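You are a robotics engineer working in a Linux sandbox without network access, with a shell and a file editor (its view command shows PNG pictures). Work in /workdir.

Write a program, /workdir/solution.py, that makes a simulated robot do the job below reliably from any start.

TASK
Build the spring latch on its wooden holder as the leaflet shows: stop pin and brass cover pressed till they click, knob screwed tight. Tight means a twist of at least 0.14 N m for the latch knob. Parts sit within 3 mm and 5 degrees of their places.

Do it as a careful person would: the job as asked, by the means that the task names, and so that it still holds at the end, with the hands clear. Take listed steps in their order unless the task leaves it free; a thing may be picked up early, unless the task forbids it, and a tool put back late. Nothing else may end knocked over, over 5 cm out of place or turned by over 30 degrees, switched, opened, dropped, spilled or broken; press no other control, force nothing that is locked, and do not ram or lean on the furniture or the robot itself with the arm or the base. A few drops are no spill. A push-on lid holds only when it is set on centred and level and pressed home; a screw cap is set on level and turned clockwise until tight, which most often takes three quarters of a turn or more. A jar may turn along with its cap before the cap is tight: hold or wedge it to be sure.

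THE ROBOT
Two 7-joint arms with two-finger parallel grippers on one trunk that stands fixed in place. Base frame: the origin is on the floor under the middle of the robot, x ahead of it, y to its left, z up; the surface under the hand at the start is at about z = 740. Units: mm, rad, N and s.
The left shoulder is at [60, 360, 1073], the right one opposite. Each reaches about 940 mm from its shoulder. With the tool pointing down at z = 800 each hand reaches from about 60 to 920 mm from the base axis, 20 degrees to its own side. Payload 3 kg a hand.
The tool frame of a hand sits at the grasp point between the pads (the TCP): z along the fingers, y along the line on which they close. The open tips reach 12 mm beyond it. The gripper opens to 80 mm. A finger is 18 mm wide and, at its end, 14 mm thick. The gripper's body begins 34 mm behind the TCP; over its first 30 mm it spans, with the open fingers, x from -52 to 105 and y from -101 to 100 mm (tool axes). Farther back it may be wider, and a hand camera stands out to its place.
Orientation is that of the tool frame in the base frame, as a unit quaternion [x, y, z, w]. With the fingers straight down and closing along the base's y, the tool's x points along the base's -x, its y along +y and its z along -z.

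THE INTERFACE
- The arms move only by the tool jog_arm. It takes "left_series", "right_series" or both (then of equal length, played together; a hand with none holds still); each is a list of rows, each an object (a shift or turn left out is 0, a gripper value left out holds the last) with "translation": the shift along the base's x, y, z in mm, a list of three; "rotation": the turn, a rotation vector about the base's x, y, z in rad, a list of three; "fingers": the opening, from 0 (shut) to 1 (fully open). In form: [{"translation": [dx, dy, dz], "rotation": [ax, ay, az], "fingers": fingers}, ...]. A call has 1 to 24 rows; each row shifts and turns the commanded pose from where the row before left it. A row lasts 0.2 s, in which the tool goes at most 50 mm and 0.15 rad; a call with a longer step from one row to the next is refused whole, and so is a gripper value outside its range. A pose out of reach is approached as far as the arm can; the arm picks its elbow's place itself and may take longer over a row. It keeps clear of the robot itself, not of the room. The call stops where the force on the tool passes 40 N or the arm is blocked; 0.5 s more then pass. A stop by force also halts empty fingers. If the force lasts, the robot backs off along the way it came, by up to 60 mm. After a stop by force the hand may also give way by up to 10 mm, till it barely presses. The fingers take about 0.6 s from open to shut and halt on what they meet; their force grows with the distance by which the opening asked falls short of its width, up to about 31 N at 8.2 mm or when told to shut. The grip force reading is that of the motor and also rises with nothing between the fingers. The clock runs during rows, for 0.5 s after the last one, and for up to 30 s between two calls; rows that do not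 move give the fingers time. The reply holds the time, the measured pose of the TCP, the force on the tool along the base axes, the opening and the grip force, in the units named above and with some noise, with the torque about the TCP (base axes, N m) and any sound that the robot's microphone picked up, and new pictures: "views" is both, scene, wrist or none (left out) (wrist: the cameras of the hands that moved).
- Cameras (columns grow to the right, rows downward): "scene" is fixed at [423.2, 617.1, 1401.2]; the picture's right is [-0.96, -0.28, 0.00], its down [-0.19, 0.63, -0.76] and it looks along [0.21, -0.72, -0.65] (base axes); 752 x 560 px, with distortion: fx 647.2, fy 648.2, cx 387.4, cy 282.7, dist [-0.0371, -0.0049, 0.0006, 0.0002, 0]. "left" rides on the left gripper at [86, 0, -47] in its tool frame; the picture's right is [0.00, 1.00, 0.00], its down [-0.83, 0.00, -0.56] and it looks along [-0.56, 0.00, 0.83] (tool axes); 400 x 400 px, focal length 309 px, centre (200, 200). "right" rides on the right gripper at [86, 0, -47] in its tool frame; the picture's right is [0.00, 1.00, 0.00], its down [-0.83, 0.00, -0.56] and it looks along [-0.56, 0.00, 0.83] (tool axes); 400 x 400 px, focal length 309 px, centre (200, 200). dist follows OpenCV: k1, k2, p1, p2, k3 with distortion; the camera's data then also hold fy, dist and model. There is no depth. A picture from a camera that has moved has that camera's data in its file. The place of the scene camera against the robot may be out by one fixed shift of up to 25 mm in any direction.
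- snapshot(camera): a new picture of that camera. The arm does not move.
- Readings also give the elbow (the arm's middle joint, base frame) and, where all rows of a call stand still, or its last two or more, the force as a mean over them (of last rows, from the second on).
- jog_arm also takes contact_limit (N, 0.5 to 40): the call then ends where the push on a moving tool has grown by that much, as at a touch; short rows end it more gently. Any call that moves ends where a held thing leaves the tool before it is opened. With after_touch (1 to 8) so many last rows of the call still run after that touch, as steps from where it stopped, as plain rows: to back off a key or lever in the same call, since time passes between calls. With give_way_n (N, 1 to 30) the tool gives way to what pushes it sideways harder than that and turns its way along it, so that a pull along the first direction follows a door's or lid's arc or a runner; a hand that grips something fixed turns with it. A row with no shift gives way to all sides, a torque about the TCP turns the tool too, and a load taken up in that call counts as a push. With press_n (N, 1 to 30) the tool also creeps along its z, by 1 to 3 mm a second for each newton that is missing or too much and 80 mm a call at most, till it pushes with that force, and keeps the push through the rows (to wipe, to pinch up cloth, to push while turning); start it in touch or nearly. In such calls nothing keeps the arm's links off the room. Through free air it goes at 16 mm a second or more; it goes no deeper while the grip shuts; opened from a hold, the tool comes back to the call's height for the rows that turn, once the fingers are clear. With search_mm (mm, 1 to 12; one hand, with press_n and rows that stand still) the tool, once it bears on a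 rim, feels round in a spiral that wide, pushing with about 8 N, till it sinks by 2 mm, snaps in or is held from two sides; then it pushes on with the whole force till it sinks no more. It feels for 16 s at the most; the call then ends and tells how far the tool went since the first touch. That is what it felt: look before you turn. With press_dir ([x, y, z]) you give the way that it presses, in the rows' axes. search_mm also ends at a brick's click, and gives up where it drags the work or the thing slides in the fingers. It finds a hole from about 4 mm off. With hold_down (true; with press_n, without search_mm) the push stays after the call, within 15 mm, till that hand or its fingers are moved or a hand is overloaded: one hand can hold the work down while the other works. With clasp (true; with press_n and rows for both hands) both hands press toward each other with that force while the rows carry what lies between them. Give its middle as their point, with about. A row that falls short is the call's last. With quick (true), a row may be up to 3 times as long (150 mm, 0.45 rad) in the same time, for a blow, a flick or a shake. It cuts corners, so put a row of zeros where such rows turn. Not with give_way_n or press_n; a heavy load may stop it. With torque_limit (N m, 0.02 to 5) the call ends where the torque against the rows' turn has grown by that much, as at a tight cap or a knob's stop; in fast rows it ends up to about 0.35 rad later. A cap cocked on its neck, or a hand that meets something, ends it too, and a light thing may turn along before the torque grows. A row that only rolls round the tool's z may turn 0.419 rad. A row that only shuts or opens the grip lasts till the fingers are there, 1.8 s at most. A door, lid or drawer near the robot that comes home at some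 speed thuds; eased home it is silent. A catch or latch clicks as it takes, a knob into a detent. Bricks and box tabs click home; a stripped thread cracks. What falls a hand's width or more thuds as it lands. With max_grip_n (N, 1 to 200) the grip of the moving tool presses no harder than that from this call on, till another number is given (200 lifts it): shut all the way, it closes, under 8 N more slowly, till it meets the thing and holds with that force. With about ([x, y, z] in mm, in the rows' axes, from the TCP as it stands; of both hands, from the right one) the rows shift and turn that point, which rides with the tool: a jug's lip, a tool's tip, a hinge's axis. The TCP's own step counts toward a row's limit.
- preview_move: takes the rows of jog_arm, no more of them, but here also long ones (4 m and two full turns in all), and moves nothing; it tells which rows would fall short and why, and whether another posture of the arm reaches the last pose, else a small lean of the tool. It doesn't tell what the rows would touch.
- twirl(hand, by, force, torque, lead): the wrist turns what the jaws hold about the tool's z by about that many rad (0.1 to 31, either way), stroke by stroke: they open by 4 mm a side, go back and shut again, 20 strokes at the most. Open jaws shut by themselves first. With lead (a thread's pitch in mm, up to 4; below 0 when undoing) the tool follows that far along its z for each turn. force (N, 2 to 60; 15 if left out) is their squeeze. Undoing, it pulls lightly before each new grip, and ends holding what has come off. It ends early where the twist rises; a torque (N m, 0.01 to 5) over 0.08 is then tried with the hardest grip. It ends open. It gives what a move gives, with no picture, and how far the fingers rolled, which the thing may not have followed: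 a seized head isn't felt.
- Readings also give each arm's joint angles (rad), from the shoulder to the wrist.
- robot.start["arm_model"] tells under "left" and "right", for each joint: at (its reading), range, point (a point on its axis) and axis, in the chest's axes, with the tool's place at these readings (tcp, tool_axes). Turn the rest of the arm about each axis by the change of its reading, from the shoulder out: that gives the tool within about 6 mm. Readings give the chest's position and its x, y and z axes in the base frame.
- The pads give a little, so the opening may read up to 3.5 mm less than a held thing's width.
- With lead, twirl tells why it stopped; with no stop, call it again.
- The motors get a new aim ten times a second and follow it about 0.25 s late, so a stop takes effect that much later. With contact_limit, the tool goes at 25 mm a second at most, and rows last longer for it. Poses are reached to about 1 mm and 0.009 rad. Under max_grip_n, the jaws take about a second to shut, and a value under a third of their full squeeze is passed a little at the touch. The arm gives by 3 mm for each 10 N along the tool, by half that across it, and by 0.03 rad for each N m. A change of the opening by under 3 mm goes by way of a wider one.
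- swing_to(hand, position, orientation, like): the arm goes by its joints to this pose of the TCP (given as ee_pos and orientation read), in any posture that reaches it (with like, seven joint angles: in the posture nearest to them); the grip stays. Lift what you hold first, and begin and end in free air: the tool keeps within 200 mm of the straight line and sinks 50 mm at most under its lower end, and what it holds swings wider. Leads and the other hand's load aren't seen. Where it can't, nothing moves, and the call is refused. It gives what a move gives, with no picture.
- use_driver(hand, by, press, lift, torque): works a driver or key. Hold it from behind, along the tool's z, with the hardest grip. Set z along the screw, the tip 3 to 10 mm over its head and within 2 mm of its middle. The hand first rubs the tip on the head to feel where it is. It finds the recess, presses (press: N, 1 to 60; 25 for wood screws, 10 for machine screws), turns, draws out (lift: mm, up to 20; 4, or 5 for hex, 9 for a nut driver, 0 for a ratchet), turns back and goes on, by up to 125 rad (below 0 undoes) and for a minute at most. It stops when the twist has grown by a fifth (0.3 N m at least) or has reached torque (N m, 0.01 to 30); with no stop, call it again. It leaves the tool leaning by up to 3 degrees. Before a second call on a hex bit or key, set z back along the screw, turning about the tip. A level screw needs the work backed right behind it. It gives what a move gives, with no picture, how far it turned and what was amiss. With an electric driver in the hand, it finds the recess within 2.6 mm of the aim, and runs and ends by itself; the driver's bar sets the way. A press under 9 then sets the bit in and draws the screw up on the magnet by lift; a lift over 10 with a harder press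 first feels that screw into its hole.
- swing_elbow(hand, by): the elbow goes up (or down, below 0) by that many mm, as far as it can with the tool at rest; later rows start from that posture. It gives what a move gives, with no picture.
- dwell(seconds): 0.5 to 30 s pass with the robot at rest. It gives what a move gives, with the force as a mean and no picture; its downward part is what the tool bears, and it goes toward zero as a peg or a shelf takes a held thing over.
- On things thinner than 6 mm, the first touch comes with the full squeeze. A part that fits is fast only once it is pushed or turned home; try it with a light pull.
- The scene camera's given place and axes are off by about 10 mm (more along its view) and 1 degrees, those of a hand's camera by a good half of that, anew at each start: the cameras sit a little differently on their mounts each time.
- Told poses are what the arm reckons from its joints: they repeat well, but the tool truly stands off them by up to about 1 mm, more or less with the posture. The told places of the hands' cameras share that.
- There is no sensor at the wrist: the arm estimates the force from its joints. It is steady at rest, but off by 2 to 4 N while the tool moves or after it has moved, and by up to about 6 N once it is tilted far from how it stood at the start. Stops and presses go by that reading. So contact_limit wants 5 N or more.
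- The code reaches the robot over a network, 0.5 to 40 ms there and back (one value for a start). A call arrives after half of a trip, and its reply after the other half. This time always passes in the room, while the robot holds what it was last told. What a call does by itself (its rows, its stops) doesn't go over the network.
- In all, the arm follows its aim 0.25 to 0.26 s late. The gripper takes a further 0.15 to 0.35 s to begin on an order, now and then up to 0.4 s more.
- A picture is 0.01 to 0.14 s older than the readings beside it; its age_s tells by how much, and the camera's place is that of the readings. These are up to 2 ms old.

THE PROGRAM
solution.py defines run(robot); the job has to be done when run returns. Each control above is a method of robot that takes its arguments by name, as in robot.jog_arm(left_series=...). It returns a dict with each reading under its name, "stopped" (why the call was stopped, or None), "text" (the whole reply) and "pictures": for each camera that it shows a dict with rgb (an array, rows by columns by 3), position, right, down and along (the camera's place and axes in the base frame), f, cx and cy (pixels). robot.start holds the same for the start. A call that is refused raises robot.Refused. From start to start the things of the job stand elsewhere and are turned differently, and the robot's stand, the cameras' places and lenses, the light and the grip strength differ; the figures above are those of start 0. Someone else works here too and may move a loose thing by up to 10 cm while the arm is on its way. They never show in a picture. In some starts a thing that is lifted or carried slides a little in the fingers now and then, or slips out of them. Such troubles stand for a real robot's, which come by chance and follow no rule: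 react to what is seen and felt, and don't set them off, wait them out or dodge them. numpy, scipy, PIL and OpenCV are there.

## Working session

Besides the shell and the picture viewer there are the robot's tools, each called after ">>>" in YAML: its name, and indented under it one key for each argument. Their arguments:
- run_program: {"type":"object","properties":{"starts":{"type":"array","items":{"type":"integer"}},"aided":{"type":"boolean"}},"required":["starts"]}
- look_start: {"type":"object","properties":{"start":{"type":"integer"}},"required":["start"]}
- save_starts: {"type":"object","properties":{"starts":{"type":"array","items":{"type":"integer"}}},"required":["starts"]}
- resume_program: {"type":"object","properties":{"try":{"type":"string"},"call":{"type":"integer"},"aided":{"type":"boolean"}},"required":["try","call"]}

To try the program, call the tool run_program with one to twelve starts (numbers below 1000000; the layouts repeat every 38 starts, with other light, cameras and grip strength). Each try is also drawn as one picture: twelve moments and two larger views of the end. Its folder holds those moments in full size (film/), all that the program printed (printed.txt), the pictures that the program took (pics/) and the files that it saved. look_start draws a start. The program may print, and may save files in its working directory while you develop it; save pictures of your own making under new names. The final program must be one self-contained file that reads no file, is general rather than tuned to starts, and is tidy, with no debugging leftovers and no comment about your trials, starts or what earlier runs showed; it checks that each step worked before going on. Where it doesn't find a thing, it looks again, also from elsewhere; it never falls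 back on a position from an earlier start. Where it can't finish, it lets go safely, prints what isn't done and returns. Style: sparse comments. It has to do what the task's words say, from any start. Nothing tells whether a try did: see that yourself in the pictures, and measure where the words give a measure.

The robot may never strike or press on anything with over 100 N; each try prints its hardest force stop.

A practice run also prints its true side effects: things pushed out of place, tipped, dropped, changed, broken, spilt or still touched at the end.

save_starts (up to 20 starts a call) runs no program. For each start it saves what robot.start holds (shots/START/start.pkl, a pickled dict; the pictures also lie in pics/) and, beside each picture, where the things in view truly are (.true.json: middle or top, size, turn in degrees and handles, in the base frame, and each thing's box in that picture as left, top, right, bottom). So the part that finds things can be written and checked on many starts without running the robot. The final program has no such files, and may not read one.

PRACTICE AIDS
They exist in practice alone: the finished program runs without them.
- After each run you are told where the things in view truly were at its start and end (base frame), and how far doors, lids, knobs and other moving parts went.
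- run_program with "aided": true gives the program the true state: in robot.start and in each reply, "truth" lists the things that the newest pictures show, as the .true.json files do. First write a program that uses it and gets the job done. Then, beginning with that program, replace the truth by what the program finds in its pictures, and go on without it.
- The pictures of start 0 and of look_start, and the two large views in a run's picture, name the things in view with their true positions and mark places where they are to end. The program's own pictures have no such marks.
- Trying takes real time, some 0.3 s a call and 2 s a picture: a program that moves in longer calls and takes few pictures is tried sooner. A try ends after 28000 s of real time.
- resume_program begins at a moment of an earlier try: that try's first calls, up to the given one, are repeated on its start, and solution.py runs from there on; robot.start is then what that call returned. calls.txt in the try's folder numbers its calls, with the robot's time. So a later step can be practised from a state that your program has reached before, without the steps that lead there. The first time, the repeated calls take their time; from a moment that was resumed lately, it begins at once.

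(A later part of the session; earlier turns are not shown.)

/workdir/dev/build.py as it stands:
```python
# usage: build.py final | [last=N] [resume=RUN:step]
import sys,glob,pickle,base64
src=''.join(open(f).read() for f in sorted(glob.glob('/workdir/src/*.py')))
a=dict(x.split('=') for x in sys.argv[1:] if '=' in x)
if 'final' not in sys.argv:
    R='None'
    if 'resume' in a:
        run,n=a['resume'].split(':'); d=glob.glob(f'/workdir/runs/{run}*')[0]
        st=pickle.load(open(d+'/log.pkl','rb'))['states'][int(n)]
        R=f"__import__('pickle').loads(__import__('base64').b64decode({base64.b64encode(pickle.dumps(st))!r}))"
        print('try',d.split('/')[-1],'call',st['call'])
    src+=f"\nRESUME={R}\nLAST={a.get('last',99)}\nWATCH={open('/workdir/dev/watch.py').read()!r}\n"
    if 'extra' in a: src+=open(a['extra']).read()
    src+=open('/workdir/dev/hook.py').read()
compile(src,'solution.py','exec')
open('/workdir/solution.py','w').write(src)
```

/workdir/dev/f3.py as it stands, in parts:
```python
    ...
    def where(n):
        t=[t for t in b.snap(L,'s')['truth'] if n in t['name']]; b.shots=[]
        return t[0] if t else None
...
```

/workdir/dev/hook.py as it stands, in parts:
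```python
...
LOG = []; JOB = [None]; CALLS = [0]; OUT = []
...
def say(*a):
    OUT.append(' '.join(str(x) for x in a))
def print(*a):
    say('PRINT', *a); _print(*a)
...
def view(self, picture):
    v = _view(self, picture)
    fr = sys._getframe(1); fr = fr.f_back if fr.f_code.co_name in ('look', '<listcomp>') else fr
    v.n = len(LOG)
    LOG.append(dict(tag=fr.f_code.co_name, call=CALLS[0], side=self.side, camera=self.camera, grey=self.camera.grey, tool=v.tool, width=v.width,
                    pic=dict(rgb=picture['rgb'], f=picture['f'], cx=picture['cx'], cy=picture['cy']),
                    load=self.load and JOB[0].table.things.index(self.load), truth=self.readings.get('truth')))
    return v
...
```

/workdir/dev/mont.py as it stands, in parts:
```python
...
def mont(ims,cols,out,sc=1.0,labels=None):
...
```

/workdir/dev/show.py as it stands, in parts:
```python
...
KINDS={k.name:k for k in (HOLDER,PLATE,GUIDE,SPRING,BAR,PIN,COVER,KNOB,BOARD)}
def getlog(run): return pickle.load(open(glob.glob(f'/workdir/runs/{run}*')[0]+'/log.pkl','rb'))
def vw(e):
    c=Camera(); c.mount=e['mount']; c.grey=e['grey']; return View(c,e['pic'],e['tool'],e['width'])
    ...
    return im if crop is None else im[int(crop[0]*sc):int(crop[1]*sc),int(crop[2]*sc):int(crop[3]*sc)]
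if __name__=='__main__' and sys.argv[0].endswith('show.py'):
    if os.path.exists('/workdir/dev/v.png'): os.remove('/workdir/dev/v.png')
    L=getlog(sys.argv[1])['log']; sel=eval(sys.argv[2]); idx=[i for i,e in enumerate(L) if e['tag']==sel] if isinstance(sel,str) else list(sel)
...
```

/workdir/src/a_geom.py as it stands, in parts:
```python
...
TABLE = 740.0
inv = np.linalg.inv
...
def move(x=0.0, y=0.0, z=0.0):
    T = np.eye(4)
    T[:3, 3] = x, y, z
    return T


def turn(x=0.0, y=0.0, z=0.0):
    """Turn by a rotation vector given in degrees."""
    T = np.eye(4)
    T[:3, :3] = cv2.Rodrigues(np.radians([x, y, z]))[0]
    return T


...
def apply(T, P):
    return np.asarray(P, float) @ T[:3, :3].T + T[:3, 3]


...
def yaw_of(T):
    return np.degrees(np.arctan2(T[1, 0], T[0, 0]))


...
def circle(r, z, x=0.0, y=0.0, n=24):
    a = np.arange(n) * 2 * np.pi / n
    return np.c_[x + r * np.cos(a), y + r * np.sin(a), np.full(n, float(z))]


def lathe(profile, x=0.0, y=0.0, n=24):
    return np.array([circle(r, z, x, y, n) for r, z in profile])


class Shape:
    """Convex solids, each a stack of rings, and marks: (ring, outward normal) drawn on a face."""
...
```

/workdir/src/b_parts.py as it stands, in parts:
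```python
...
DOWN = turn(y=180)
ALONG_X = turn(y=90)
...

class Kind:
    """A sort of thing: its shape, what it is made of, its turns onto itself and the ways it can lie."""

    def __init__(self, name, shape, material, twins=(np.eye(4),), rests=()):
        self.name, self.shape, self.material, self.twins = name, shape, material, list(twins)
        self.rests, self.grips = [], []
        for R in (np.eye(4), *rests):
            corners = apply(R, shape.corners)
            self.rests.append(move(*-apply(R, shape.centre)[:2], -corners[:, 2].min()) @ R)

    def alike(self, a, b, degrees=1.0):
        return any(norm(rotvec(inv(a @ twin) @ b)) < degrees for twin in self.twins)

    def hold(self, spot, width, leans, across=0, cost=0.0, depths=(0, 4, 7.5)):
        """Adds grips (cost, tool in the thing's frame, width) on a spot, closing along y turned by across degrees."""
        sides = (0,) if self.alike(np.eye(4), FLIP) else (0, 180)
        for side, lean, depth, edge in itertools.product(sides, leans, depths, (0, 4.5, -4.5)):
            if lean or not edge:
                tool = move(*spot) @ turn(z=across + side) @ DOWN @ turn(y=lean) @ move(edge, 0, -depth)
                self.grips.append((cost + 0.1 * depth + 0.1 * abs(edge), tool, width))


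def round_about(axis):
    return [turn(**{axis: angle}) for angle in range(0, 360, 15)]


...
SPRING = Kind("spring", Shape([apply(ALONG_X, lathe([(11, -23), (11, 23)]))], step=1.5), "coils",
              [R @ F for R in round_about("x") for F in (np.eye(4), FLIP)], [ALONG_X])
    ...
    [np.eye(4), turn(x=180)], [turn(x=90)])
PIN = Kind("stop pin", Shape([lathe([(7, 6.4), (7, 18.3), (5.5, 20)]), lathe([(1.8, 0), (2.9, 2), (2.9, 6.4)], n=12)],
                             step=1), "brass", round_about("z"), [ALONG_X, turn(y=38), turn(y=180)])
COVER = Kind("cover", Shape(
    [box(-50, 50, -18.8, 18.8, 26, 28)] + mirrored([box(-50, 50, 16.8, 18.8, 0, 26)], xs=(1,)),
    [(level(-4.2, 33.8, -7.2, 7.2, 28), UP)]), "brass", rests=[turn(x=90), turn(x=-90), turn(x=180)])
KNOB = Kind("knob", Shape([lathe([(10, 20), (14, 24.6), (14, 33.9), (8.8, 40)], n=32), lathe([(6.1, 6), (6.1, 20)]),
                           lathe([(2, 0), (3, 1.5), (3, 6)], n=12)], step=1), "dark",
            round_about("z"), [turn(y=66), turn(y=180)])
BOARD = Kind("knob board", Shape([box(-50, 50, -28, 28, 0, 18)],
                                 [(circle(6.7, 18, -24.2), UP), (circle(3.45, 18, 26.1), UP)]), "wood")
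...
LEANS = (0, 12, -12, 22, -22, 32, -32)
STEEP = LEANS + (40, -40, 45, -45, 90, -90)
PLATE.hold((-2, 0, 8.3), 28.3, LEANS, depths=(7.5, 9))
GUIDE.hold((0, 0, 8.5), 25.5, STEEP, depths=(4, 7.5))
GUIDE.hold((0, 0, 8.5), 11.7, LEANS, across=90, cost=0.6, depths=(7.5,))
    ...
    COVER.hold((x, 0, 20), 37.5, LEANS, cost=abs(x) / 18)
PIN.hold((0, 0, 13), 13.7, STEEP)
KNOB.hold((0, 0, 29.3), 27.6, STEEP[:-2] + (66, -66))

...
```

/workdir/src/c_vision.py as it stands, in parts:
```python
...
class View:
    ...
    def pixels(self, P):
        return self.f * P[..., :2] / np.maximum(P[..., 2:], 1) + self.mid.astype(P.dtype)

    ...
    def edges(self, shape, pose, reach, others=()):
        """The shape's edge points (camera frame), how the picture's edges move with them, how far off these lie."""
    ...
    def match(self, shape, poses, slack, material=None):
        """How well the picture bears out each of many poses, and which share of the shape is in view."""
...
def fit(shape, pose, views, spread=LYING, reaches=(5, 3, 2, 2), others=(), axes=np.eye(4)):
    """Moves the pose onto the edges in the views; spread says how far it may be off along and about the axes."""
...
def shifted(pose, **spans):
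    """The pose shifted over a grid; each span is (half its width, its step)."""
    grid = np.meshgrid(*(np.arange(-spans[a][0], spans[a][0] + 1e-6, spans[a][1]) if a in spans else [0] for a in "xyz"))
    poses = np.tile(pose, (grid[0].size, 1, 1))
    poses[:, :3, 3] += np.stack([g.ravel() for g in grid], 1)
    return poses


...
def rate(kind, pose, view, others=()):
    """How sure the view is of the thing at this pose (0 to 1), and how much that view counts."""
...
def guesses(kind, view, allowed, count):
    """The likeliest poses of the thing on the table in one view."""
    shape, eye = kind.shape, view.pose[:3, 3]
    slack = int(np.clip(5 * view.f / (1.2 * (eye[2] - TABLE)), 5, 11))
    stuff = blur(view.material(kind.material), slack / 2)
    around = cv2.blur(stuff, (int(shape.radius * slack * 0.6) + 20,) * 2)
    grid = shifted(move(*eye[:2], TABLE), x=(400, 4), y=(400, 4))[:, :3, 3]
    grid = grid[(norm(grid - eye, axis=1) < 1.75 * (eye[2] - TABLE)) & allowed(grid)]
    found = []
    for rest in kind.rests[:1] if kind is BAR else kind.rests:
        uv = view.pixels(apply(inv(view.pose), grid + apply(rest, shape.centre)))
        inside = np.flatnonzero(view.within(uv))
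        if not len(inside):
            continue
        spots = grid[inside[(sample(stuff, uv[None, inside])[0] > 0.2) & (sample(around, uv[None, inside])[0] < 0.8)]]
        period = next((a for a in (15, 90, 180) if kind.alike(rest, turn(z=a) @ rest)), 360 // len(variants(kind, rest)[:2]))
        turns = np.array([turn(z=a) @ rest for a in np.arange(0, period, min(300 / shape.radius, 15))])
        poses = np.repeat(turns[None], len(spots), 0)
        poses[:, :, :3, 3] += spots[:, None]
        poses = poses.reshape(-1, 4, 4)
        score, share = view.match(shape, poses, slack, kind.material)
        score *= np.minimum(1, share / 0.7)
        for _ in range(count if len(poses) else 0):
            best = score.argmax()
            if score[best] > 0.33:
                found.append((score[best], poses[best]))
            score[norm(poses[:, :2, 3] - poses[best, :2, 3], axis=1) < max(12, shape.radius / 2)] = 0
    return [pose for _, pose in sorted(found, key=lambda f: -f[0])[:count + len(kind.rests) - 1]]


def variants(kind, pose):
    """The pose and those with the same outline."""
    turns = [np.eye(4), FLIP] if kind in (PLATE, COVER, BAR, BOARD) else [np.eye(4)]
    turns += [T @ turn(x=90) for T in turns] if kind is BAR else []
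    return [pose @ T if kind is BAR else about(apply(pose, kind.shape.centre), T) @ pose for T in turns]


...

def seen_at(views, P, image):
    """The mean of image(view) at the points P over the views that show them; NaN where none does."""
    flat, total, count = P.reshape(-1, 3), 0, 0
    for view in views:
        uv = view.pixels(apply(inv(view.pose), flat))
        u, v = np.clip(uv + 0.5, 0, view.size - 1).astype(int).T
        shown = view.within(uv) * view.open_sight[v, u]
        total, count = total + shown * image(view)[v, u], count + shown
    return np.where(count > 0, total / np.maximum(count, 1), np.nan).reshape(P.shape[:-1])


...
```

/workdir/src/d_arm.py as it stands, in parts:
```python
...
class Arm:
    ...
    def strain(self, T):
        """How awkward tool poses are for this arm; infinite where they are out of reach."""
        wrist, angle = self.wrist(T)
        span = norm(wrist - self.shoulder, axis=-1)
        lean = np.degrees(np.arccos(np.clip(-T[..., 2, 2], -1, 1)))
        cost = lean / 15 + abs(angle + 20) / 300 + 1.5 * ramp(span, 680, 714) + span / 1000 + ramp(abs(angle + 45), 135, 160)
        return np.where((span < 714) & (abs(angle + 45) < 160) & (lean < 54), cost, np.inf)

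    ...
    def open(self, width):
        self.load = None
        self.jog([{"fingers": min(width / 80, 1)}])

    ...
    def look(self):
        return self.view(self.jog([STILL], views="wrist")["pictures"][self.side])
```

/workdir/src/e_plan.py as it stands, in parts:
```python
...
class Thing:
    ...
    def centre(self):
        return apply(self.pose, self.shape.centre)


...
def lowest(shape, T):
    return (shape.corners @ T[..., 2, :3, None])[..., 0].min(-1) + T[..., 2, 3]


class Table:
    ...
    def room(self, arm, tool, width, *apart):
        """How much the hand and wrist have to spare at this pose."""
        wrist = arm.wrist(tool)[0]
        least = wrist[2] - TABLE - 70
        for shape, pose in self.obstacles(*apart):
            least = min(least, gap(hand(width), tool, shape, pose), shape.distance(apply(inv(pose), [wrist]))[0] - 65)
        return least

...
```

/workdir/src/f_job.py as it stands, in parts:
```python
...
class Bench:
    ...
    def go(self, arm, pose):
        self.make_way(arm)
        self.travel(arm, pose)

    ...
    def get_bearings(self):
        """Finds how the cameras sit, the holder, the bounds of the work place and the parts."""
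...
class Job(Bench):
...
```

>>> resume_program:
  try: "022_start54"
  call: 170
  aided: true

```text
start 54: the program ran to its end; ended at 252 s after 22 calls; force stops 0; side effects: none; picture: runs/024_start54/film.png
truly, at the start (base frame, mm): latch plate middle [676.0, 284.0, 749.0], turned -12.0 degrees; nylon guide middle [569.0, 166.0, 753.0], turned 103.0 degrees; nylon guide middle [577.0, -60.0, 753.0], turned -30.0 degrees; coil spring middle [497.0, 151.0, 751.0], turned -79.0 degrees; latch bar middle [513.0, -20.0, 746.0], turned -91.0 degrees; brass cover middle [653.0, -82.0, 754.0], turned 104.0 degrees; latch knob middle [636.0, 174.0, 760.0], turned -90.0 degrees; stop pin middle [657.0, 105.0, 750.0], turned -173.0 degrees; nylon wheel middle [548.0, 400.0, 749.0], turned -90.0 degrees; rubber buffer middle [640.0, 399.0, 769.0], turned -90.0 degrees; rubber buffer middle [640.0, 451.0, 769.0], turned -90.0 degrees; knob board middle [570.0, -165.0, 749.0], turned -90.0 degrees; axle washer middle [690.0, 399.0, 770.0], turned -90.0 degrees; nylon wheel middle [540.0, 495.0, 749.0], turned -90.0 degrees; axle washer middle [690.0, 451.0, 770.0], turned -90.0 degrees; brass bush middle [740.0, 399.0, 773.0], turned -90.0 degrees
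truly, at the end (base frame, mm): latch plate middle [705.0, 31.0, 769.0], turned -90.0 degrees; nylon guide middle [705.0, -11.0, 776.0], turned 90.0 degrees; coil spring middle [704.0, 41.0, 776.0], turned -90.0 degrees; latch bar middle [704.0, 24.0, 776.0], turned -90.0 degrees; brass cover middle [653.0, -82.0, 754.0], turned 104.0 degrees; latch knob middle [581.0, 226.0, 760.0], turned 127.0 degrees; stop pin middle [657.0, 105.0, 750.0], turned -173.0 degrees; leaflet middle [912.0, 85.0, 873.0], turned -80.0 degrees; knob board middle [570.0, -165.0, 749.0], turned -90.0 degrees; rubber buffer middle [640.0, 399.0, 769.0], turned -90.0 degrees; axle washer middle [690.0, 399.0, 770.0], turned -90.0 degrees; brass bush middle [740.0, 399.0, 773.0], turned -90.0 degrees; axle bolt middle [790.0, 399.0, 765.0], turned -70.0 degrees; axle board middle [715.0, 425.0, 756.0], turned -90.0 degrees; rubber buffer middle [640.0, 451.0, 769.0], turned -90.0 degrees; axle washer middle [690.0, 451.0, 770.0], turned -90.0 degrees
[430.3, 359.3, 1000.3] ([636.0, 174.0, 760.0], 0)
[453. 334. 982.] ([636.0, 174.0, 760.0], 0)
[475. 309. 963.] ([636.0, 174.0, 760.0], 0)
[498. 283. 946.] ([636.0, 174.0, 760.0], 0)
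[521. 258. 927.] ([636.0, 174.0, 760.0], 0)
[543. 233. 910.] ([636.0, 174.0, 760.0], 0)
[566. 208. 891.] ([636.0, 174.0, 760.0], 0)
[589. 182. 873.] ([636.0, 174.0, 760.0], 0)
[612. 157. 855.] ([618.0, 190.0, 758.0], 34)
[635. 132. 837.] ([579.0, 228.0, 760.0], 179)
[657. 107. 818.] ([581.0, 226.0, 760.0], 172)
```

```bash
cd /workdir
cat > dev/x.py <<'EOF'
def _peek(self, n):
    if n == 0:
        self.get_bearings(); return
    for t in self.kit:
        if t.kind in (PIN, KNOB) and t.pose is not None:
            for arm in self.arms:
                for yaw in (0, -70, -140):
                    tool = move(*t.centre[:2], TABLE + 62) @ turn(z=yaw * arm.sign) @ move(-8) @ DOWN
                    if np.isfinite(arm.strain(tool)) and self.table.room(arm, tool, 80) > 5 and (t.centre[1] > 0) == (arm.sign > 0):
                        self.go(arm, tool); arm.look()
                        say(len(LOG) - 1, t.kind.name, t.centre, [(x['centre'], x['tilt'], x['yaw'], x.get('size')) for x in self.readings['truth'] if t.kind.name in x['name'] and 'board' not in x['name']])
    raise SystemExit
Job.step = _peek
EOF
python dev/build.py extra=dev/x.py
```

```text
(no output)
```

>>> run_program:
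  starts: [18,25,31]
  aided: true

```text
start 18: the program ran to its end; ended at 93 s after 31 calls; force stops 0; side effects: none; picture: runs/025_start18/film.png
truly, at the start (base frame, mm): latch plate middle [688.0, 130.0, 749.0], turned 151.0 degrees; nylon guide middle [559.0, 114.0, 753.0], turned -134.0 degrees; nylon guide middle [768.0, -34.0, 753.0], turned -45.0 degrees; coil spring middle [653.0, 26.0, 751.0], turned 25.0 degrees; latch bar middle [499.0, -63.0, 746.0], turned 121.0 degrees; brass cover middle [753.0, -202.0, 754.0], turned 18.0 degrees; latch knob middle [542.0, -170.0, 760.0], turned 105.0 degrees; stop pin middle [542.0, -73.0, 747.0], turned 66.0 degrees; rubber buffer middle [590.0, 299.0, 769.0], turned -90.0 degrees; axle washer middle [640.0, 299.0, 770.0], turned -90.0 degrees; rubber buffer middle [590.0, 351.0, 769.0], turned -90.0 degrees; brass bush middle [690.0, 299.0, 773.0], turned -90.0 degrees; nylon wheel middle [498.0, 300.0, 749.0], turned -90.0 degrees; axle washer middle [640.0, 351.0, 770.0], turned -90.0 degrees; knob board middle [520.0, -265.0, 749.0], turned -90.0 degrees; brass bush middle [690.0, 351.0, 773.0], turned -90.0 degrees
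truly, at the end (base frame, mm): latch plate middle [688.0, 130.0, 749.0], turned 151.0 degrees; nylon guide middle [559.0, 114.0, 753.0], turned -134.0 degrees; nylon guide middle [768.0, -34.0, 753.0], turned -45.0 degrees; coil spring middle [653.0, 26.0, 751.0], turned 25.0 degrees; latch bar middle [499.0, -63.0, 746.0], turned 121.0 degrees; brass cover middle [753.0, -202.0, 754.0], turned 18.0 degrees; latch knob middle [542.0, -170.0, 760.0], turned 105.0 degrees; stop pin middle [542.0, -73.0, 747.0], turned 66.0 degrees; knob board middle [520.0, -265.0, 749.0], turned -90.0 degrees; nylon wheel middle [490.0, 395.0, 749.0], turned -90.0 degrees; nylon wheel middle [498.0, 300.0, 749.0], turned -90.0 degrees; rubber buffer middle [590.0, 351.0, 769.0], turned -90.0 degrees; rubber buffer middle [590.0, 299.0, 769.0], turned -90.0 degrees; axle washer middle [640.0, 351.0, 770.0], turned -90.0 degrees; axle washer middle [640.0, 299.0, 770.0], turned -90.0 degrees; brass bush middle [690.0, 351.0, 773.0], turned -90.0 degrees

start 25: the program ran to its end; ended at 72 s after 23 calls; force stops 0; side effects: none; picture: runs/025_start25/film.png
truly, at the start (base frame, mm): latch plate middle [755.0, 140.0, 749.0], turned -44.0 degrees; nylon guide middle [659.0, -21.0, 753.0], turned 18.0 degrees; nylon guide middle [795.0, 18.0, 753.0], turned 76.0 degrees; coil spring middle [649.0, -268.0, 751.0], turned -46.0 degrees; latch bar middle [544.0, 23.0, 746.0], turned 125.0 degrees; brass cover middle [816.0, -312.0, 754.0], turned 11.0 degrees; latch knob middle [546.0, -127.0, 751.0], turned 153.0 degrees; stop pin middle [676.0, -380.0, 750.0], turned 67.0 degrees; nylon wheel middle [548.0, 250.0, 749.0], turned -90.0 degrees; knob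 board middle [570.0, -315.0, 749.0], turned -90.0 degrees; rubber buffer middle [640.0, 249.0, 769.0], turned -90.0 degrees; rubber buffer middle [640.0, 301.0, 769.0], turned -90.0 degrees; nylon wheel middle [540.0, 345.0, 749.0], turned -90.0 degrees; axle washer middle [690.0, 249.0, 770.0], turned -90.0 degrees; axle washer middle [690.0, 301.0, 770.0], turned -90.0 degrees; brass bush middle [740.0, 249.0, 773.0], turned -90.0 degrees
truly, at the end (base frame, mm): latch plate middle [755.0, 140.0, 749.0], turned -44.0 degrees; nylon guide middle [659.0, -21.0, 753.0], turned 18.0 degrees; coil spring middle [649.0, -268.0, 751.0], turned -46.0 degrees; latch bar middle [544.0, 23.0, 746.0], turned 125.0 degrees; brass cover middle [816.0, -312.0, 754.0], turned 11.0 degrees; latch knob middle [546.0, -127.0, 751.0], turned 153.0 degrees; stop pin middle [676.0, -380.0, 750.0], turned 67.0 degrees; knob board middle [570.0, -315.0, 749.0], turned -90.0 degrees; nylon wheel middle [540.0, 345.0, 749.0], turned -90.0 degrees; nylon wheel middle [548.0, 250.0, 749.0], turned -90.0 degrees; rubber buffer middle [640.0, 301.0, 769.0], turned -90.0 degrees; rubber buffer middle [640.0, 249.0, 769.0], turned -90.0 degrees; axle washer middle [690.0, 301.0, 770.0], turned -90.0 degrees; axle washer middle [690.0, 249.0, 770.0], turned -90.0 degrees; brass bush middle [740.0, 301.0, 773.0], turned -90.0 degrees; axle board middle [715.0, 275.0, 756.0], turned -90.0 degrees

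start 31: the program ran to its end; ended at 94 s after 30 calls; force stops 0; side effects: none; picture: runs/025_start31/film.png
truly, at the start (base frame, mm): latch plate middle [754.0, 226.0, 749.0], turned 171.0 degrees; nylon guide middle [649.0, 239.0, 753.0], turned 46.0 degrees; nylon guide middle [660.0, -46.0, 753.0], turned 144.0 degrees; coil spring middle [581.0, 269.0, 751.0], turned -90.0 degrees; latch bar middle [530.0, 53.0, 746.0], turned 141.0 degrees; brass cover middle [778.0, -34.0, 754.0], turned -40.0 degrees; latch knob middle [657.0, 31.0, 760.0], turned -69.0 degrees; stop pin middle [768.0, 96.0, 750.0], turned 18.0 degrees; knob board middle [570.0, -115.0, 749.0], turned -90.0 degrees; nylon wheel middle [548.0, 450.0, 749.0], turned -90.0 degrees; rubber buffer middle [640.0, 449.0, 769.0], turned -90.0 degrees; axle washer middle [690.0, 449.0, 770.0], turned -90.0 degrees; rubber buffer middle [640.0, 501.0, 769.0], turned -90.0 degrees; brass bush middle [740.0, 449.0, 773.0], turned -90.0 degrees; axle washer middle [690.0, 501.0, 770.0], turned -90.0 degrees; axle board middle [715.0, 475.0, 756.0], turned -90.0 degrees
truly, at the end (base frame, mm): latch plate middle [754.0, 226.0, 749.0], turned 171.0 degrees; nylon guide middle [649.0, 239.0, 753.0], turned 46.0 degrees; nylon guide middle [660.0, -46.0, 753.0], turned 144.0 degrees; coil spring middle [581.0, 269.0, 751.0], turned -90.0 degrees; brass cover middle [778.0, -34.0, 754.0], turned -40.0 degrees; latch knob middle [657.0, 31.0, 760.0], turned -69.0 degrees; stop pin middle [768.0, 96.0, 750.0], turned 18.0 degrees; leaflet middle [964.0, 34.0, 873.0], turned -90.0 degrees; knob board middle [570.0, -115.0, 749.0], turned -90.0 degrees; axle bolt middle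 [790.0, 449.0, 765.0], turned -70.0 degrees; brass bush middle [740.0, 449.0, 773.0], turned -90.0 degrees; axle washer middle [690.0, 449.0, 770.0], turned -90.0 degrees; rubber buffer middle [640.0, 449.0, 769.0], turned -90.0 degrees; axle board middle [715.0, 475.0, 756.0], turned -90.0 degrees; axle bolt middle [790.0, 501.0, 765.0], turned -90.0 degrees; brass bush middle [740.0, 501.0, 773.0], turned -90.0 degrees
```

```bash
cd /workdir && for d in runs/025*; do echo $d; cut -c1-330 $d/log.txt; done
```

```text
runs/025_start18
== step 0 at call 0 clock 0.0
  tune right [-0.9  2.7 -0.4  0.3  0.1 -0.3] [655.3 -70.3 741.4] -89.96
  tune left [ 2.1 -0.5 -7.  -0.1  0.2  0.2] [655.4 -69.7 741.5] -90.06
  stock [('knob board', [520.0, -265.0, 749.0]), ('plate', [689.0, 130.0, 750.0]), ('cover', [755.0, -203.0, 754.0]), ('bar', [499.0, -63.0, 746.0]), ('knob', [543.0, -169.0, 760.0]), ('guide', [768.0, -35.0, 753.0]), ('guide', [560.0, 114.0, 753.0]), ('stop pin', [547.0, -76.0, 747.0]), ('spring', [653.0, 25.0, 751.0])]
   cpu 30
== step 1 at call 18 clock 42.8
14 knob [ 542.9 -169.4  760. ] [([542.0, -170.0, 760.0], 0, 105.0, [28.0, 28.0, 40.0])]
15 knob [ 542.9 -169.4  760. ] [([542.0, -170.0, 760.0], 0, 105.0, [28.0, 28.0, 40.0])]
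16 knob [ 542.9 -169.4  760. ] [([542.0, -170.0, 760.0], 0, 105.0, [28.0, 28.0, 40.0])]
17 stop pin [547.2 -75.8 747. ] [([542.0, -73.0, 747.0], 90, 66.0, [14.0, 14.0, 20.0])]
18 stop pin [547.2 -75.8 747. ] [([542.0, -73.0, 747.0], 90, 66.0, [14.0, 14.0, 20.0])]
19 stop pin [547.2 -75.8 747. ] [([542.0, -73.0, 747.0], 90, 66.0, [14.0, 14.0, 20.0])]
== end call 31 clock 93.4 cpu 31
runs/025_start25
== step 0 at call 0 clock 0.0
  tune right [ 1.2 -1.7 -4.9  0.1  0.4  0.2] [ 705.1 -120.   741.2] -89.96
  tune left [ 1.6  5.7 -4.5  0.2  0.2  0.6] [ 702.9 -117.9  740.1] -89.99
  stock [('knob board', [570.0, -315.0, 749.0]), ('plate', [753.0, 140.0, 749.0]), ('cover', [816.0, -312.0, 754.0]), ('bar', [543.0, 23.0, 746.0]), ('knob', [546.0, -127.0, 751.0]), ('guide', [793.0, 19.0, 753.0]), ('guide', [658.0, -20.0, 753.0]), ('stop pin', [676.0, -380.0, 750.0]), ('spring', [649.0, -268.0, 751.0])]
   cpu 27
== step 1 at call 11 clock 26.2
11 knob [ 545.8 -127.3  751.3] [([546.0, -127.0, 751.0], 66, 153.0, [28.0, 28.0, 40.0])]
12 knob [ 545.8 -127.3  751.3] [([546.0, -127.0, 751.0], 66, 153.0, [28.0, 28.0, 40.0])]
13 knob [ 545.8 -127.3  751.3] [([546.0, -127.0, 751.0], 66, 153.0, [28.0, 28.0, 40.0])]
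14 stop pin [ 676.2 -379.8  750. ] [([676.0, -380.0, 750.0], 0, 67.0, [14.0, 14.0, 20.0])]
15 stop pin [ 676.2 -379.8  750. ] [([676.0, -380.0, 750.0], 0, 67.0, [14.0, 14.0, 20.0])]
16 stop pin [ 676.2 -379.8  750. ] [([676.0, -380.0, 750.0], 0, 67.0, [14.0, 14.0, 20.0])]
== end call 23 clock 71.5 cpu 27
runs/025_start31
== step 0 at call 0 clock 0.0
  tune right [-4.1 -4.5 -3.7  0.6  0.1 -0.4] [705.2  79.7 741. ] -90.01
  tune left [ 3.1  5.1  1.8 -0.   0.3 -0.1] [705.   80.1 741. ] -90.08
  stock [('knob board', [570.0, -115.0, 749.0]), ('plate', [754.0, 226.0, 749.0]), ('cover', [778.0, -34.0, 754.0]), ('bar', [530.0, 52.0, 746.0]), ('knob', [657.0, 31.0, 760.0]), ('guide', [660.0, -45.0, 753.0]), ('guide', [649.0, 239.0, 753.0]), ('stop pin', [768.0, 96.0, 749.0]), ('spring', [581.0, 268.0, 751.0])]
   cpu 33
== step 1 at call 18 clock 42.9
14 knob [657.1  31.3 760. ] [([657.0, 31.0, 760.0], 0, -69.0, [28.0, 28.0, 40.0])]
15 knob [657.1  31.3 760. ] [([657.0, 31.0, 760.0], 0, -69.0, [28.0, 28.0, 40.0])]
16 knob [657.1  31.3 760. ] [([657.0, 31.0, 760.0], 0, -69.0, [28.0, 28.0, 40.0])]
17 stop pin [767.7  95.7 749. ] [([768.0, 96.0, 750.0], 26, 18.0, [14.0, 14.0, 20.0])]
18 stop pin [767.7  95.7 749. ] [([768.0, 96.0, 750.0], 26, 18.0, [14.0, 14.0, 20.0])]
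19 stop pin [767.7  95.7 749. ] [([768.0, 96.0, 750.0], 26, 18.0, [14.0, 14.0, 20.0])]
== end call 30 clock 93.5 cpu 34
```

```bash
cd /workdir && cat > dev/crop.py <<'EOF'
exec(open('/workdir/dev/show.py').read().split("if __name__")[0])
def crop(v,P,mm,items=(),size=380,g=.6):
    u=v.pixels(apply(inv(v.pose),P)); r=mm*v.f/apply(inv(v.pose),P)[2]; sc=size/2/r
    M=np.array([[sc,0,size/2-.5-sc*u[0]],[0,sc,size/2-.5-sc*u[1]]])
    im=cv2.warpAffine(gam(np.clip(v.rgb,0,255)[:,:,::-1],g),M,(size,size),flags=cv2.INTER_CUBIC)
    for sh,T in items:
        for q in v.pixels(v.edges(sh,T,2)[0]): cv2.circle(im,tuple(np.round((M@np.r_[q,1])*16).astype(int).tolist()),14,(0,0,255),-1,cv2.LINE_AA,4)
    return im
def save(ims,cols,lab=None):
    if os.path.exists('/workdir/dev/v.png'): os.remove('/workdir/dev/v.png')
    mont(ims,cols,'/workdir/dev/v.png',1,lab)
EOF
python - <<'EOF'
exec(open('/workdir/dev/crop.py').read())
ims=[]
for run,idx,name in (('025_start18',(17,18,19),'stop pin'),('025_start31',(17,18,19),'stop pin'),('025_start25',(11,12,13),'knob'),('025_start25',(14,),'stop pin'),('025_start31',(14,),'knob')):
    L=getlog(run)['log']
    for i in idx:
        p=[t[1] for t in L[i]['things'] if t[0]==name][0]; k=KINDS[name]
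        ims.append(crop(vw(L[i]),apply(p,k.shape.centre),22 if k is PIN else 28,[(k.shape,p)]))
L=getlog('023')['log']; v=vw(L[11]); p=fit(KNOB.shape,move(580.5,226,740)@KNOB.rests[2],[v]); ims.append(crop(v,apply(p,KNOB.shape.centre),28,[(KNOB.shape,p)]))
save(ims,4)
EOF
```

```text
(no output)
```

View /workdir/dev/v.png

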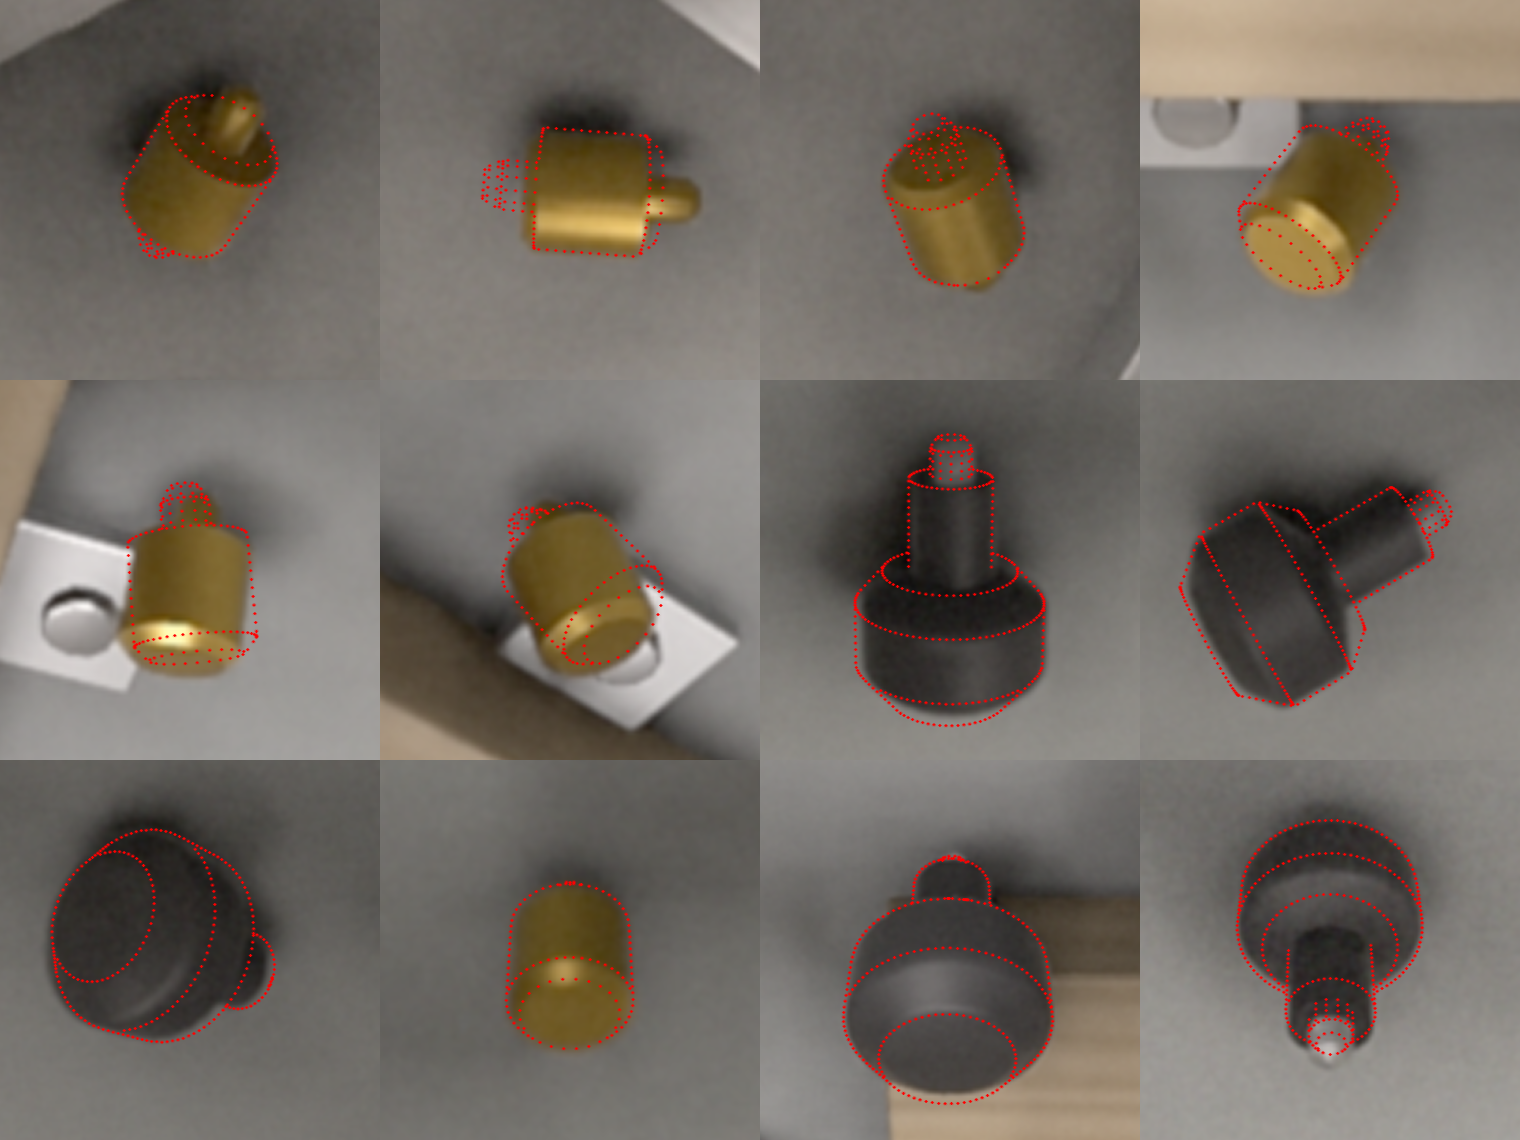

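```bash
cd /workdir && cat > dev/prof.py <<'EOF'
exec(open('/workdir/dev/crop.py').read())
def sets(spec,name):
    out=[]
    for run,idx,fix in spec:
        L=getlog(run)['log']; p=[t[1] for t in L[idx[0]]['things'] if t[0]==name][0]
        out.append([[vw(L[i]) for i in idx],fix(p)])
    return out
K=sets([('025_start25',(11,12,13),lambda p:p),('025_start31',(14,15,16),lambda p:p),('025_start18',(14,15,16),lambda p:p),('023',(2,11),lambda p:move(580.5,226,740)@KNOB.rests[2])],'knob')
P=sets([('025_start18',(17,18,19),lambda p:p@move(z=24.5)@turn(y=180)),('025_start31',(17,18,19),lambda p:p),('025_start25',(14,15,16),lambda p:p)],'stop pin')
def knob(q): return Shape([lathe([(q[4],q[5]),(q[0],q[1]),(q[0],q[2]),(q[3],40)],n=32),lathe([(q[4],q[6]),(q[4],q[5])]),lathe([(q[8],0),(q[7],q[9]),(q[7],q[6])],n=20)],step=1)
def pin(q): return Shape([lathe([(q[0],q[1]),(q[0],q[2]),(q[3],20)]),lathe([(q[5],0),(q[4],q[6]),(q[4],q[1])],n=20)],step=1)
ims=[]
for S,mk,q,mm in ((K,knob,np.array([14,24.6,34.5,8.8,6,20,6,3,1,2.]),28),(P,pin,np.array([7,6,18.3,5.5,2.5,1.5,1.5]),22)):
    def cost(q):
        sh=mk(q); c=0;w=0
        for V,p in S:
            for v in V:
                _,_,o,st,sp,ol=v.edges(sh,p,3); ww=st*sp*np.where(ol,1,.3); c+=(ww*np.log1p((o/.7)**2)).sum(); w+=ww.sum()
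        return c/w
    for it,st in enumerate((.8,.5,.4,.25,.15,.1)):
        for s in S: s[1]=fit(mk(q),s[1],s[0],(3,3,1,8,8,8),(8,5,3,2) if it==0 else (3,2))
        for i in range(len(q)):
            c=[cost(q+d*st*np.eye(len(q))[i]) for d in (0,-1,1)]; q=q+(0,-1,1)[int(np.argmin(c))]*st*np.eye(len(q))[i]
    print(q,cost(q),[(round(np.degrees(np.arccos(p[2,2])),1),round(lowest(mk(q),p),1)) for V,p in S])
    for V,p in S:
        for v in V[:2]: ims.append(crop(v,apply(p,mk(q).centre),mm,[(mk(q),p)],300))
save(ims,5)
EOF
python dev/prof.py
```

```text
[13.75 24.35 34.75  6.6   5.9  20.15  5.9   2.7  -0.7   1.7 ] 0.42349460272559636 [(np.float64(66.8), np.float64(740.1)), (np.float64(0.8), np.float64(740.3)), (np.float64(0.4), np.float64(740.4)), (np.float64(171.4), np.float64(738.0))]
[ 6.85  6.3  18.4   5.35  2.55  1.95  1.5 ] 0.2583406924057818 [(np.float64(90.2), np.float64(740.5)), (np.float64(25.5), np.float64(740.4)), (np.float64(0.6), np.float64(740.6))]
```

View /workdir/dev/v.png

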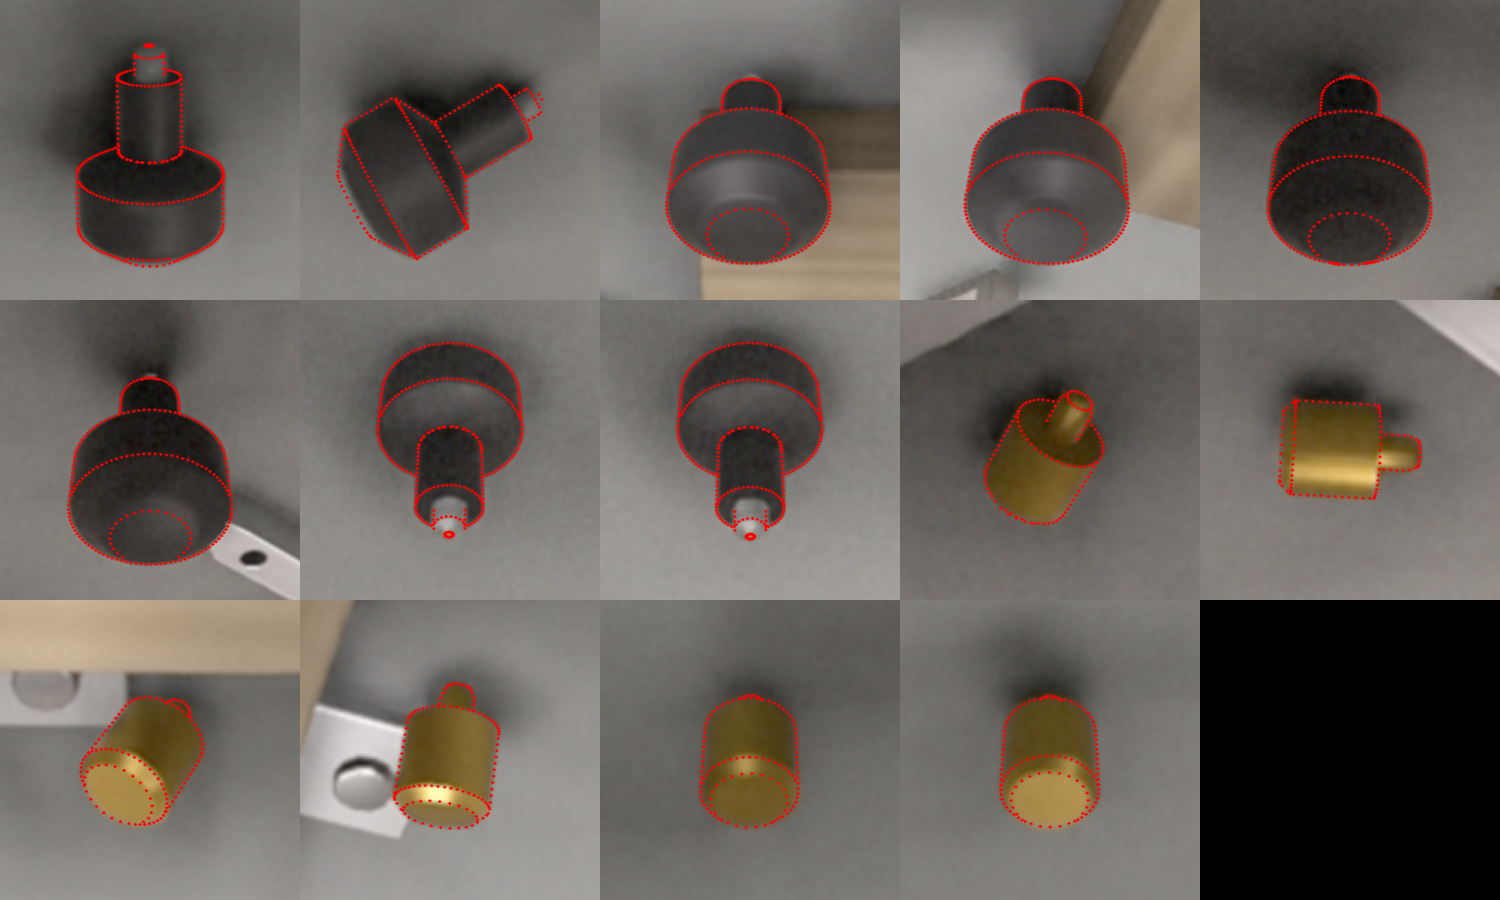

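```bash
cd /workdir && python - <<'EOF'
p='/workdir/src/b_parts.py'; s=open(p).read()
a=s.index('class Kind:'); b=s.index('    def alike')
s=s[:a]+'''class Kind:
    """A sort of thing: its shape, what it is made of, its turns onto itself and the ways it can lie."""

    def __init__(self, name, shape, material, twins=(np.eye(4),), rests=()):
        self.name, self.shape, self.material, self.twins = name, shape, material, list(twins)
        self.rests, self.grips = [self.resting(R) for R in (np.eye(4), *rests)], []
        self.round = len(self.twins) > 8

    def resting(self, R):
        corners = apply(R, self.shape.corners)
        return move(*-apply(R, self.shape.centre)[:2], -corners[:, 2].min()) @ R

    def yaws(self, rest, step):
        period = next((a for a in (15, 90, 180) if self.alike(rest, turn(z=a) @ rest)), 360)
        return np.arange(0, period, step)

'''+s[b:]
a=s.index('PIN = Kind'); b=s.index('COVER = Kind')
s=s[:a]+'''PIN = Kind("stop pin", Shape([lathe([(6.9, 6.2), (6.9, 18.4), (5.4, 20)]), lathe([(1.7, 0), (2.55, 1.5), (2.55, 6.2)], n=16)],
                             step=1), "brass", round_about("z"), [ALONG_X, turn(y=180)])
'''+s[b:]
a=s.index('KNOB = Kind'); b=s.index('BOARD = Kind')
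s=s[:a]+'''KNOB = Kind("knob", Shape([lathe([(5.9, 20.1), (13.8, 24.3), (13.8, 34.6), (9, 38.6), (0.5, 40)], n=32),
                           lathe([(5.9, 5.9), (5.9, 20.1)]), lathe([(0.5, 0), (2.7, 1.8), (2.7, 5.9)], n=16)], step=1), "dark",
            round_about("z"), [turn(y=66), ALONG_X, turn(y=178)])
'''+s[b:]
s=s.replace('''STEEP = LEANS + (40, -40, 45, -45, 90, -90)
''','''STEEP = LEANS + (40, -40, 45, -45, 90, -90)
ANY = STEEP + tuple(s * a for a in (52, 66, 78, 105, 120, 135, 143, 150, 165) for s in (1, -1)) + (180,)
''')
s=s.replace("PIN.hold((0, 0, 13), 13.7, STEEP)","PIN.hold((0, 0, 13), 13.5, ANY)")
s=s.replace("KNOB.hold((0, 0, 29.3), 27.6, STEEP[:-2] + (66, -66))","KNOB.hold((0, 0, 29.3), 27.6, ANY)")
open(p,'w').write(s)

p='/workdir/src/c_vision.py'; s=open(p).read()
s=s.replace('''        period = next((a for a in (15, 90, 180) if kind.alike(rest, turn(z=a) @ rest)), 360 // len(variants(kind, rest)[:2]))
        turns = np.array([turn(z=a) @ rest for a in np.arange(0, period, min(300 / shape.radius, 15))])
''','''        turns = np.array([turn(z=a) @ rest for a in kind.yaws(rest, min(300 / shape.radius, 15))
                          if a < 180 or len(variants(kind, rest)) == 1])
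''')
s=s.replace('''def seen_at(''','''def resolve(kind, centre, views, others=()):
    """The pose of a round thing near centre, however it leans, as (certainty, pose)."""
    shape, found = kind.shape, []
    tilts = [kind.resting(turn(y=a)) for a in range(0, 91 if kind is SPRING else 181, 15)]
    poses = np.array([shifted(move(*centre[:2], TABLE) @ turn(z=a) @ rest, x=(12, 2), y=(12, 2))
                      for rest in tilts for a in kind.yaws(rest, 20)])
    score = sum(view.match(shape, poses.reshape(-1, 4, 4), 5, kind.material)[0] for view in views).reshape(poses.shape[:2])
    for k in np.argsort(-score.max(1))[:12]:
        pose = fit(shape, poses[k, score[k].argmax()], views, (3, 3, 0.7, 6, 6, 6), (6, 4, 3, 2), others)
        sure, weight = np.array([rate(kind, pose, view, others) for view in views]).T
        found.append((sure @ weight / (weight.sum() + 1e-9), pose))
    sure, pose = max(found, key=lambda f: f[0])
    axis = pose[:3, 0] if kind is SPRING else pose[:3, 2]
    tilt = np.degrees(-np.arcsin(axis[2]) if kind is SPRING else np.arccos(axis[2]))
    tilt = next((a for a in (0, 90, -90, 180) if abs(tilt - a) < 4), tilt)
    level = move(*apply(pose, shape.centre)[:2], TABLE) @ turn(z=np.degrees(np.arctan2(axis[1], axis[0])))
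    return sure, level @ kind.resting(turn(y=tilt))


def seen_at(''')
open(p,'w').write(s)
EOF
cat > dev/t6.py <<'EOF'
exec(open('/workdir/dev/crop.py').read())
ims=[];lab=[]
for run,sets,name in (('025_start18',[(17,18),(18,19),(17,19)],'stop pin'),('025_start31',[(17,18),(18,19),(17,19)],'stop pin'),('025_start25',[(11,12),(12,13),(11,13)],'knob'),('025_start25',[(14,15),(14,16)],'stop pin'),('025_start31',[(14,15)],'knob'),('023',[(2,11)],'knob'),('019',[(32,33)],'spring')):
    L=getlog(run)['log']
    for idx in sets:
        p=[t[1] for t in L[idx[0]]['things'] if t[0]==name][0]; k=KINDS[name]; V=[vw(L[i]) for i in idx]; t=time.time()
        sure,q=resolve(k,apply(p,k.shape.centre)+(3,-4,0),V)
        print(run,idx,name,round(sure,2),apply(q,k.shape.centre),round(np.degrees(np.arccos(q[2,2]))),round(yaw_of(q)),round(time.time()-t,1))
        ims.append(crop(V[1],apply(q,k.shape.centre),28,[(k.shape,q)],250))
save(ims,7)
EOF
python dev/t6.py
```

```text
025_start18 (17, 18) stop pin 0.94 [542.98 -73.75 746.9 ] 90 -23 1.1
025_start18 (18, 19) stop pin 0.95 [542.92 -74.04 746.9 ] 90 -23 0.9
025_start18 (17, 19) stop pin 0.95 [542.87 -73.85 746.9 ] 90 -24 0.9
025_start31 (17, 18) stop pin 0.98 [767.67  95.73 749.75] 26 -86 0.9
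025_start31 (18, 19) stop pin 0.98 [767.74  95.38 749.74] 26 -85 0.8
025_start31 (17, 19) stop pin 0.97 [767.9   95.66 749.75] 26 -86 0.8
025_start25 (11, 12) knob 0.61 [ 546.27 -126.85  751.13] 68 0 1.4
025_start25 (12, 13) knob 0.52 [ 546.42 -126.65  751.  ] 67 -1 1.0
025_start25 (11, 13) knob 0.49 [ 546.45 -126.77  751.02] 67 0 1.0
025_start25 (14, 15) stop pin 0.97 [ 676.14 -379.74  750.  ] 0 -150 0.9
025_start25 (14, 16) stop pin 0.95 [ 676.01 -379.8   750.  ] 0 -148 0.9
025_start31 (14, 15) knob 0.74 [656.65  31.61 760.  ] 0 174 1.0
023 (2, 11) knob 0.7 [581.67 225.41 759.83] 171 -31 0.9
019 (32, 33) spring 0.71 [497.67 149.7  751.  ] 0 101 0.6
```

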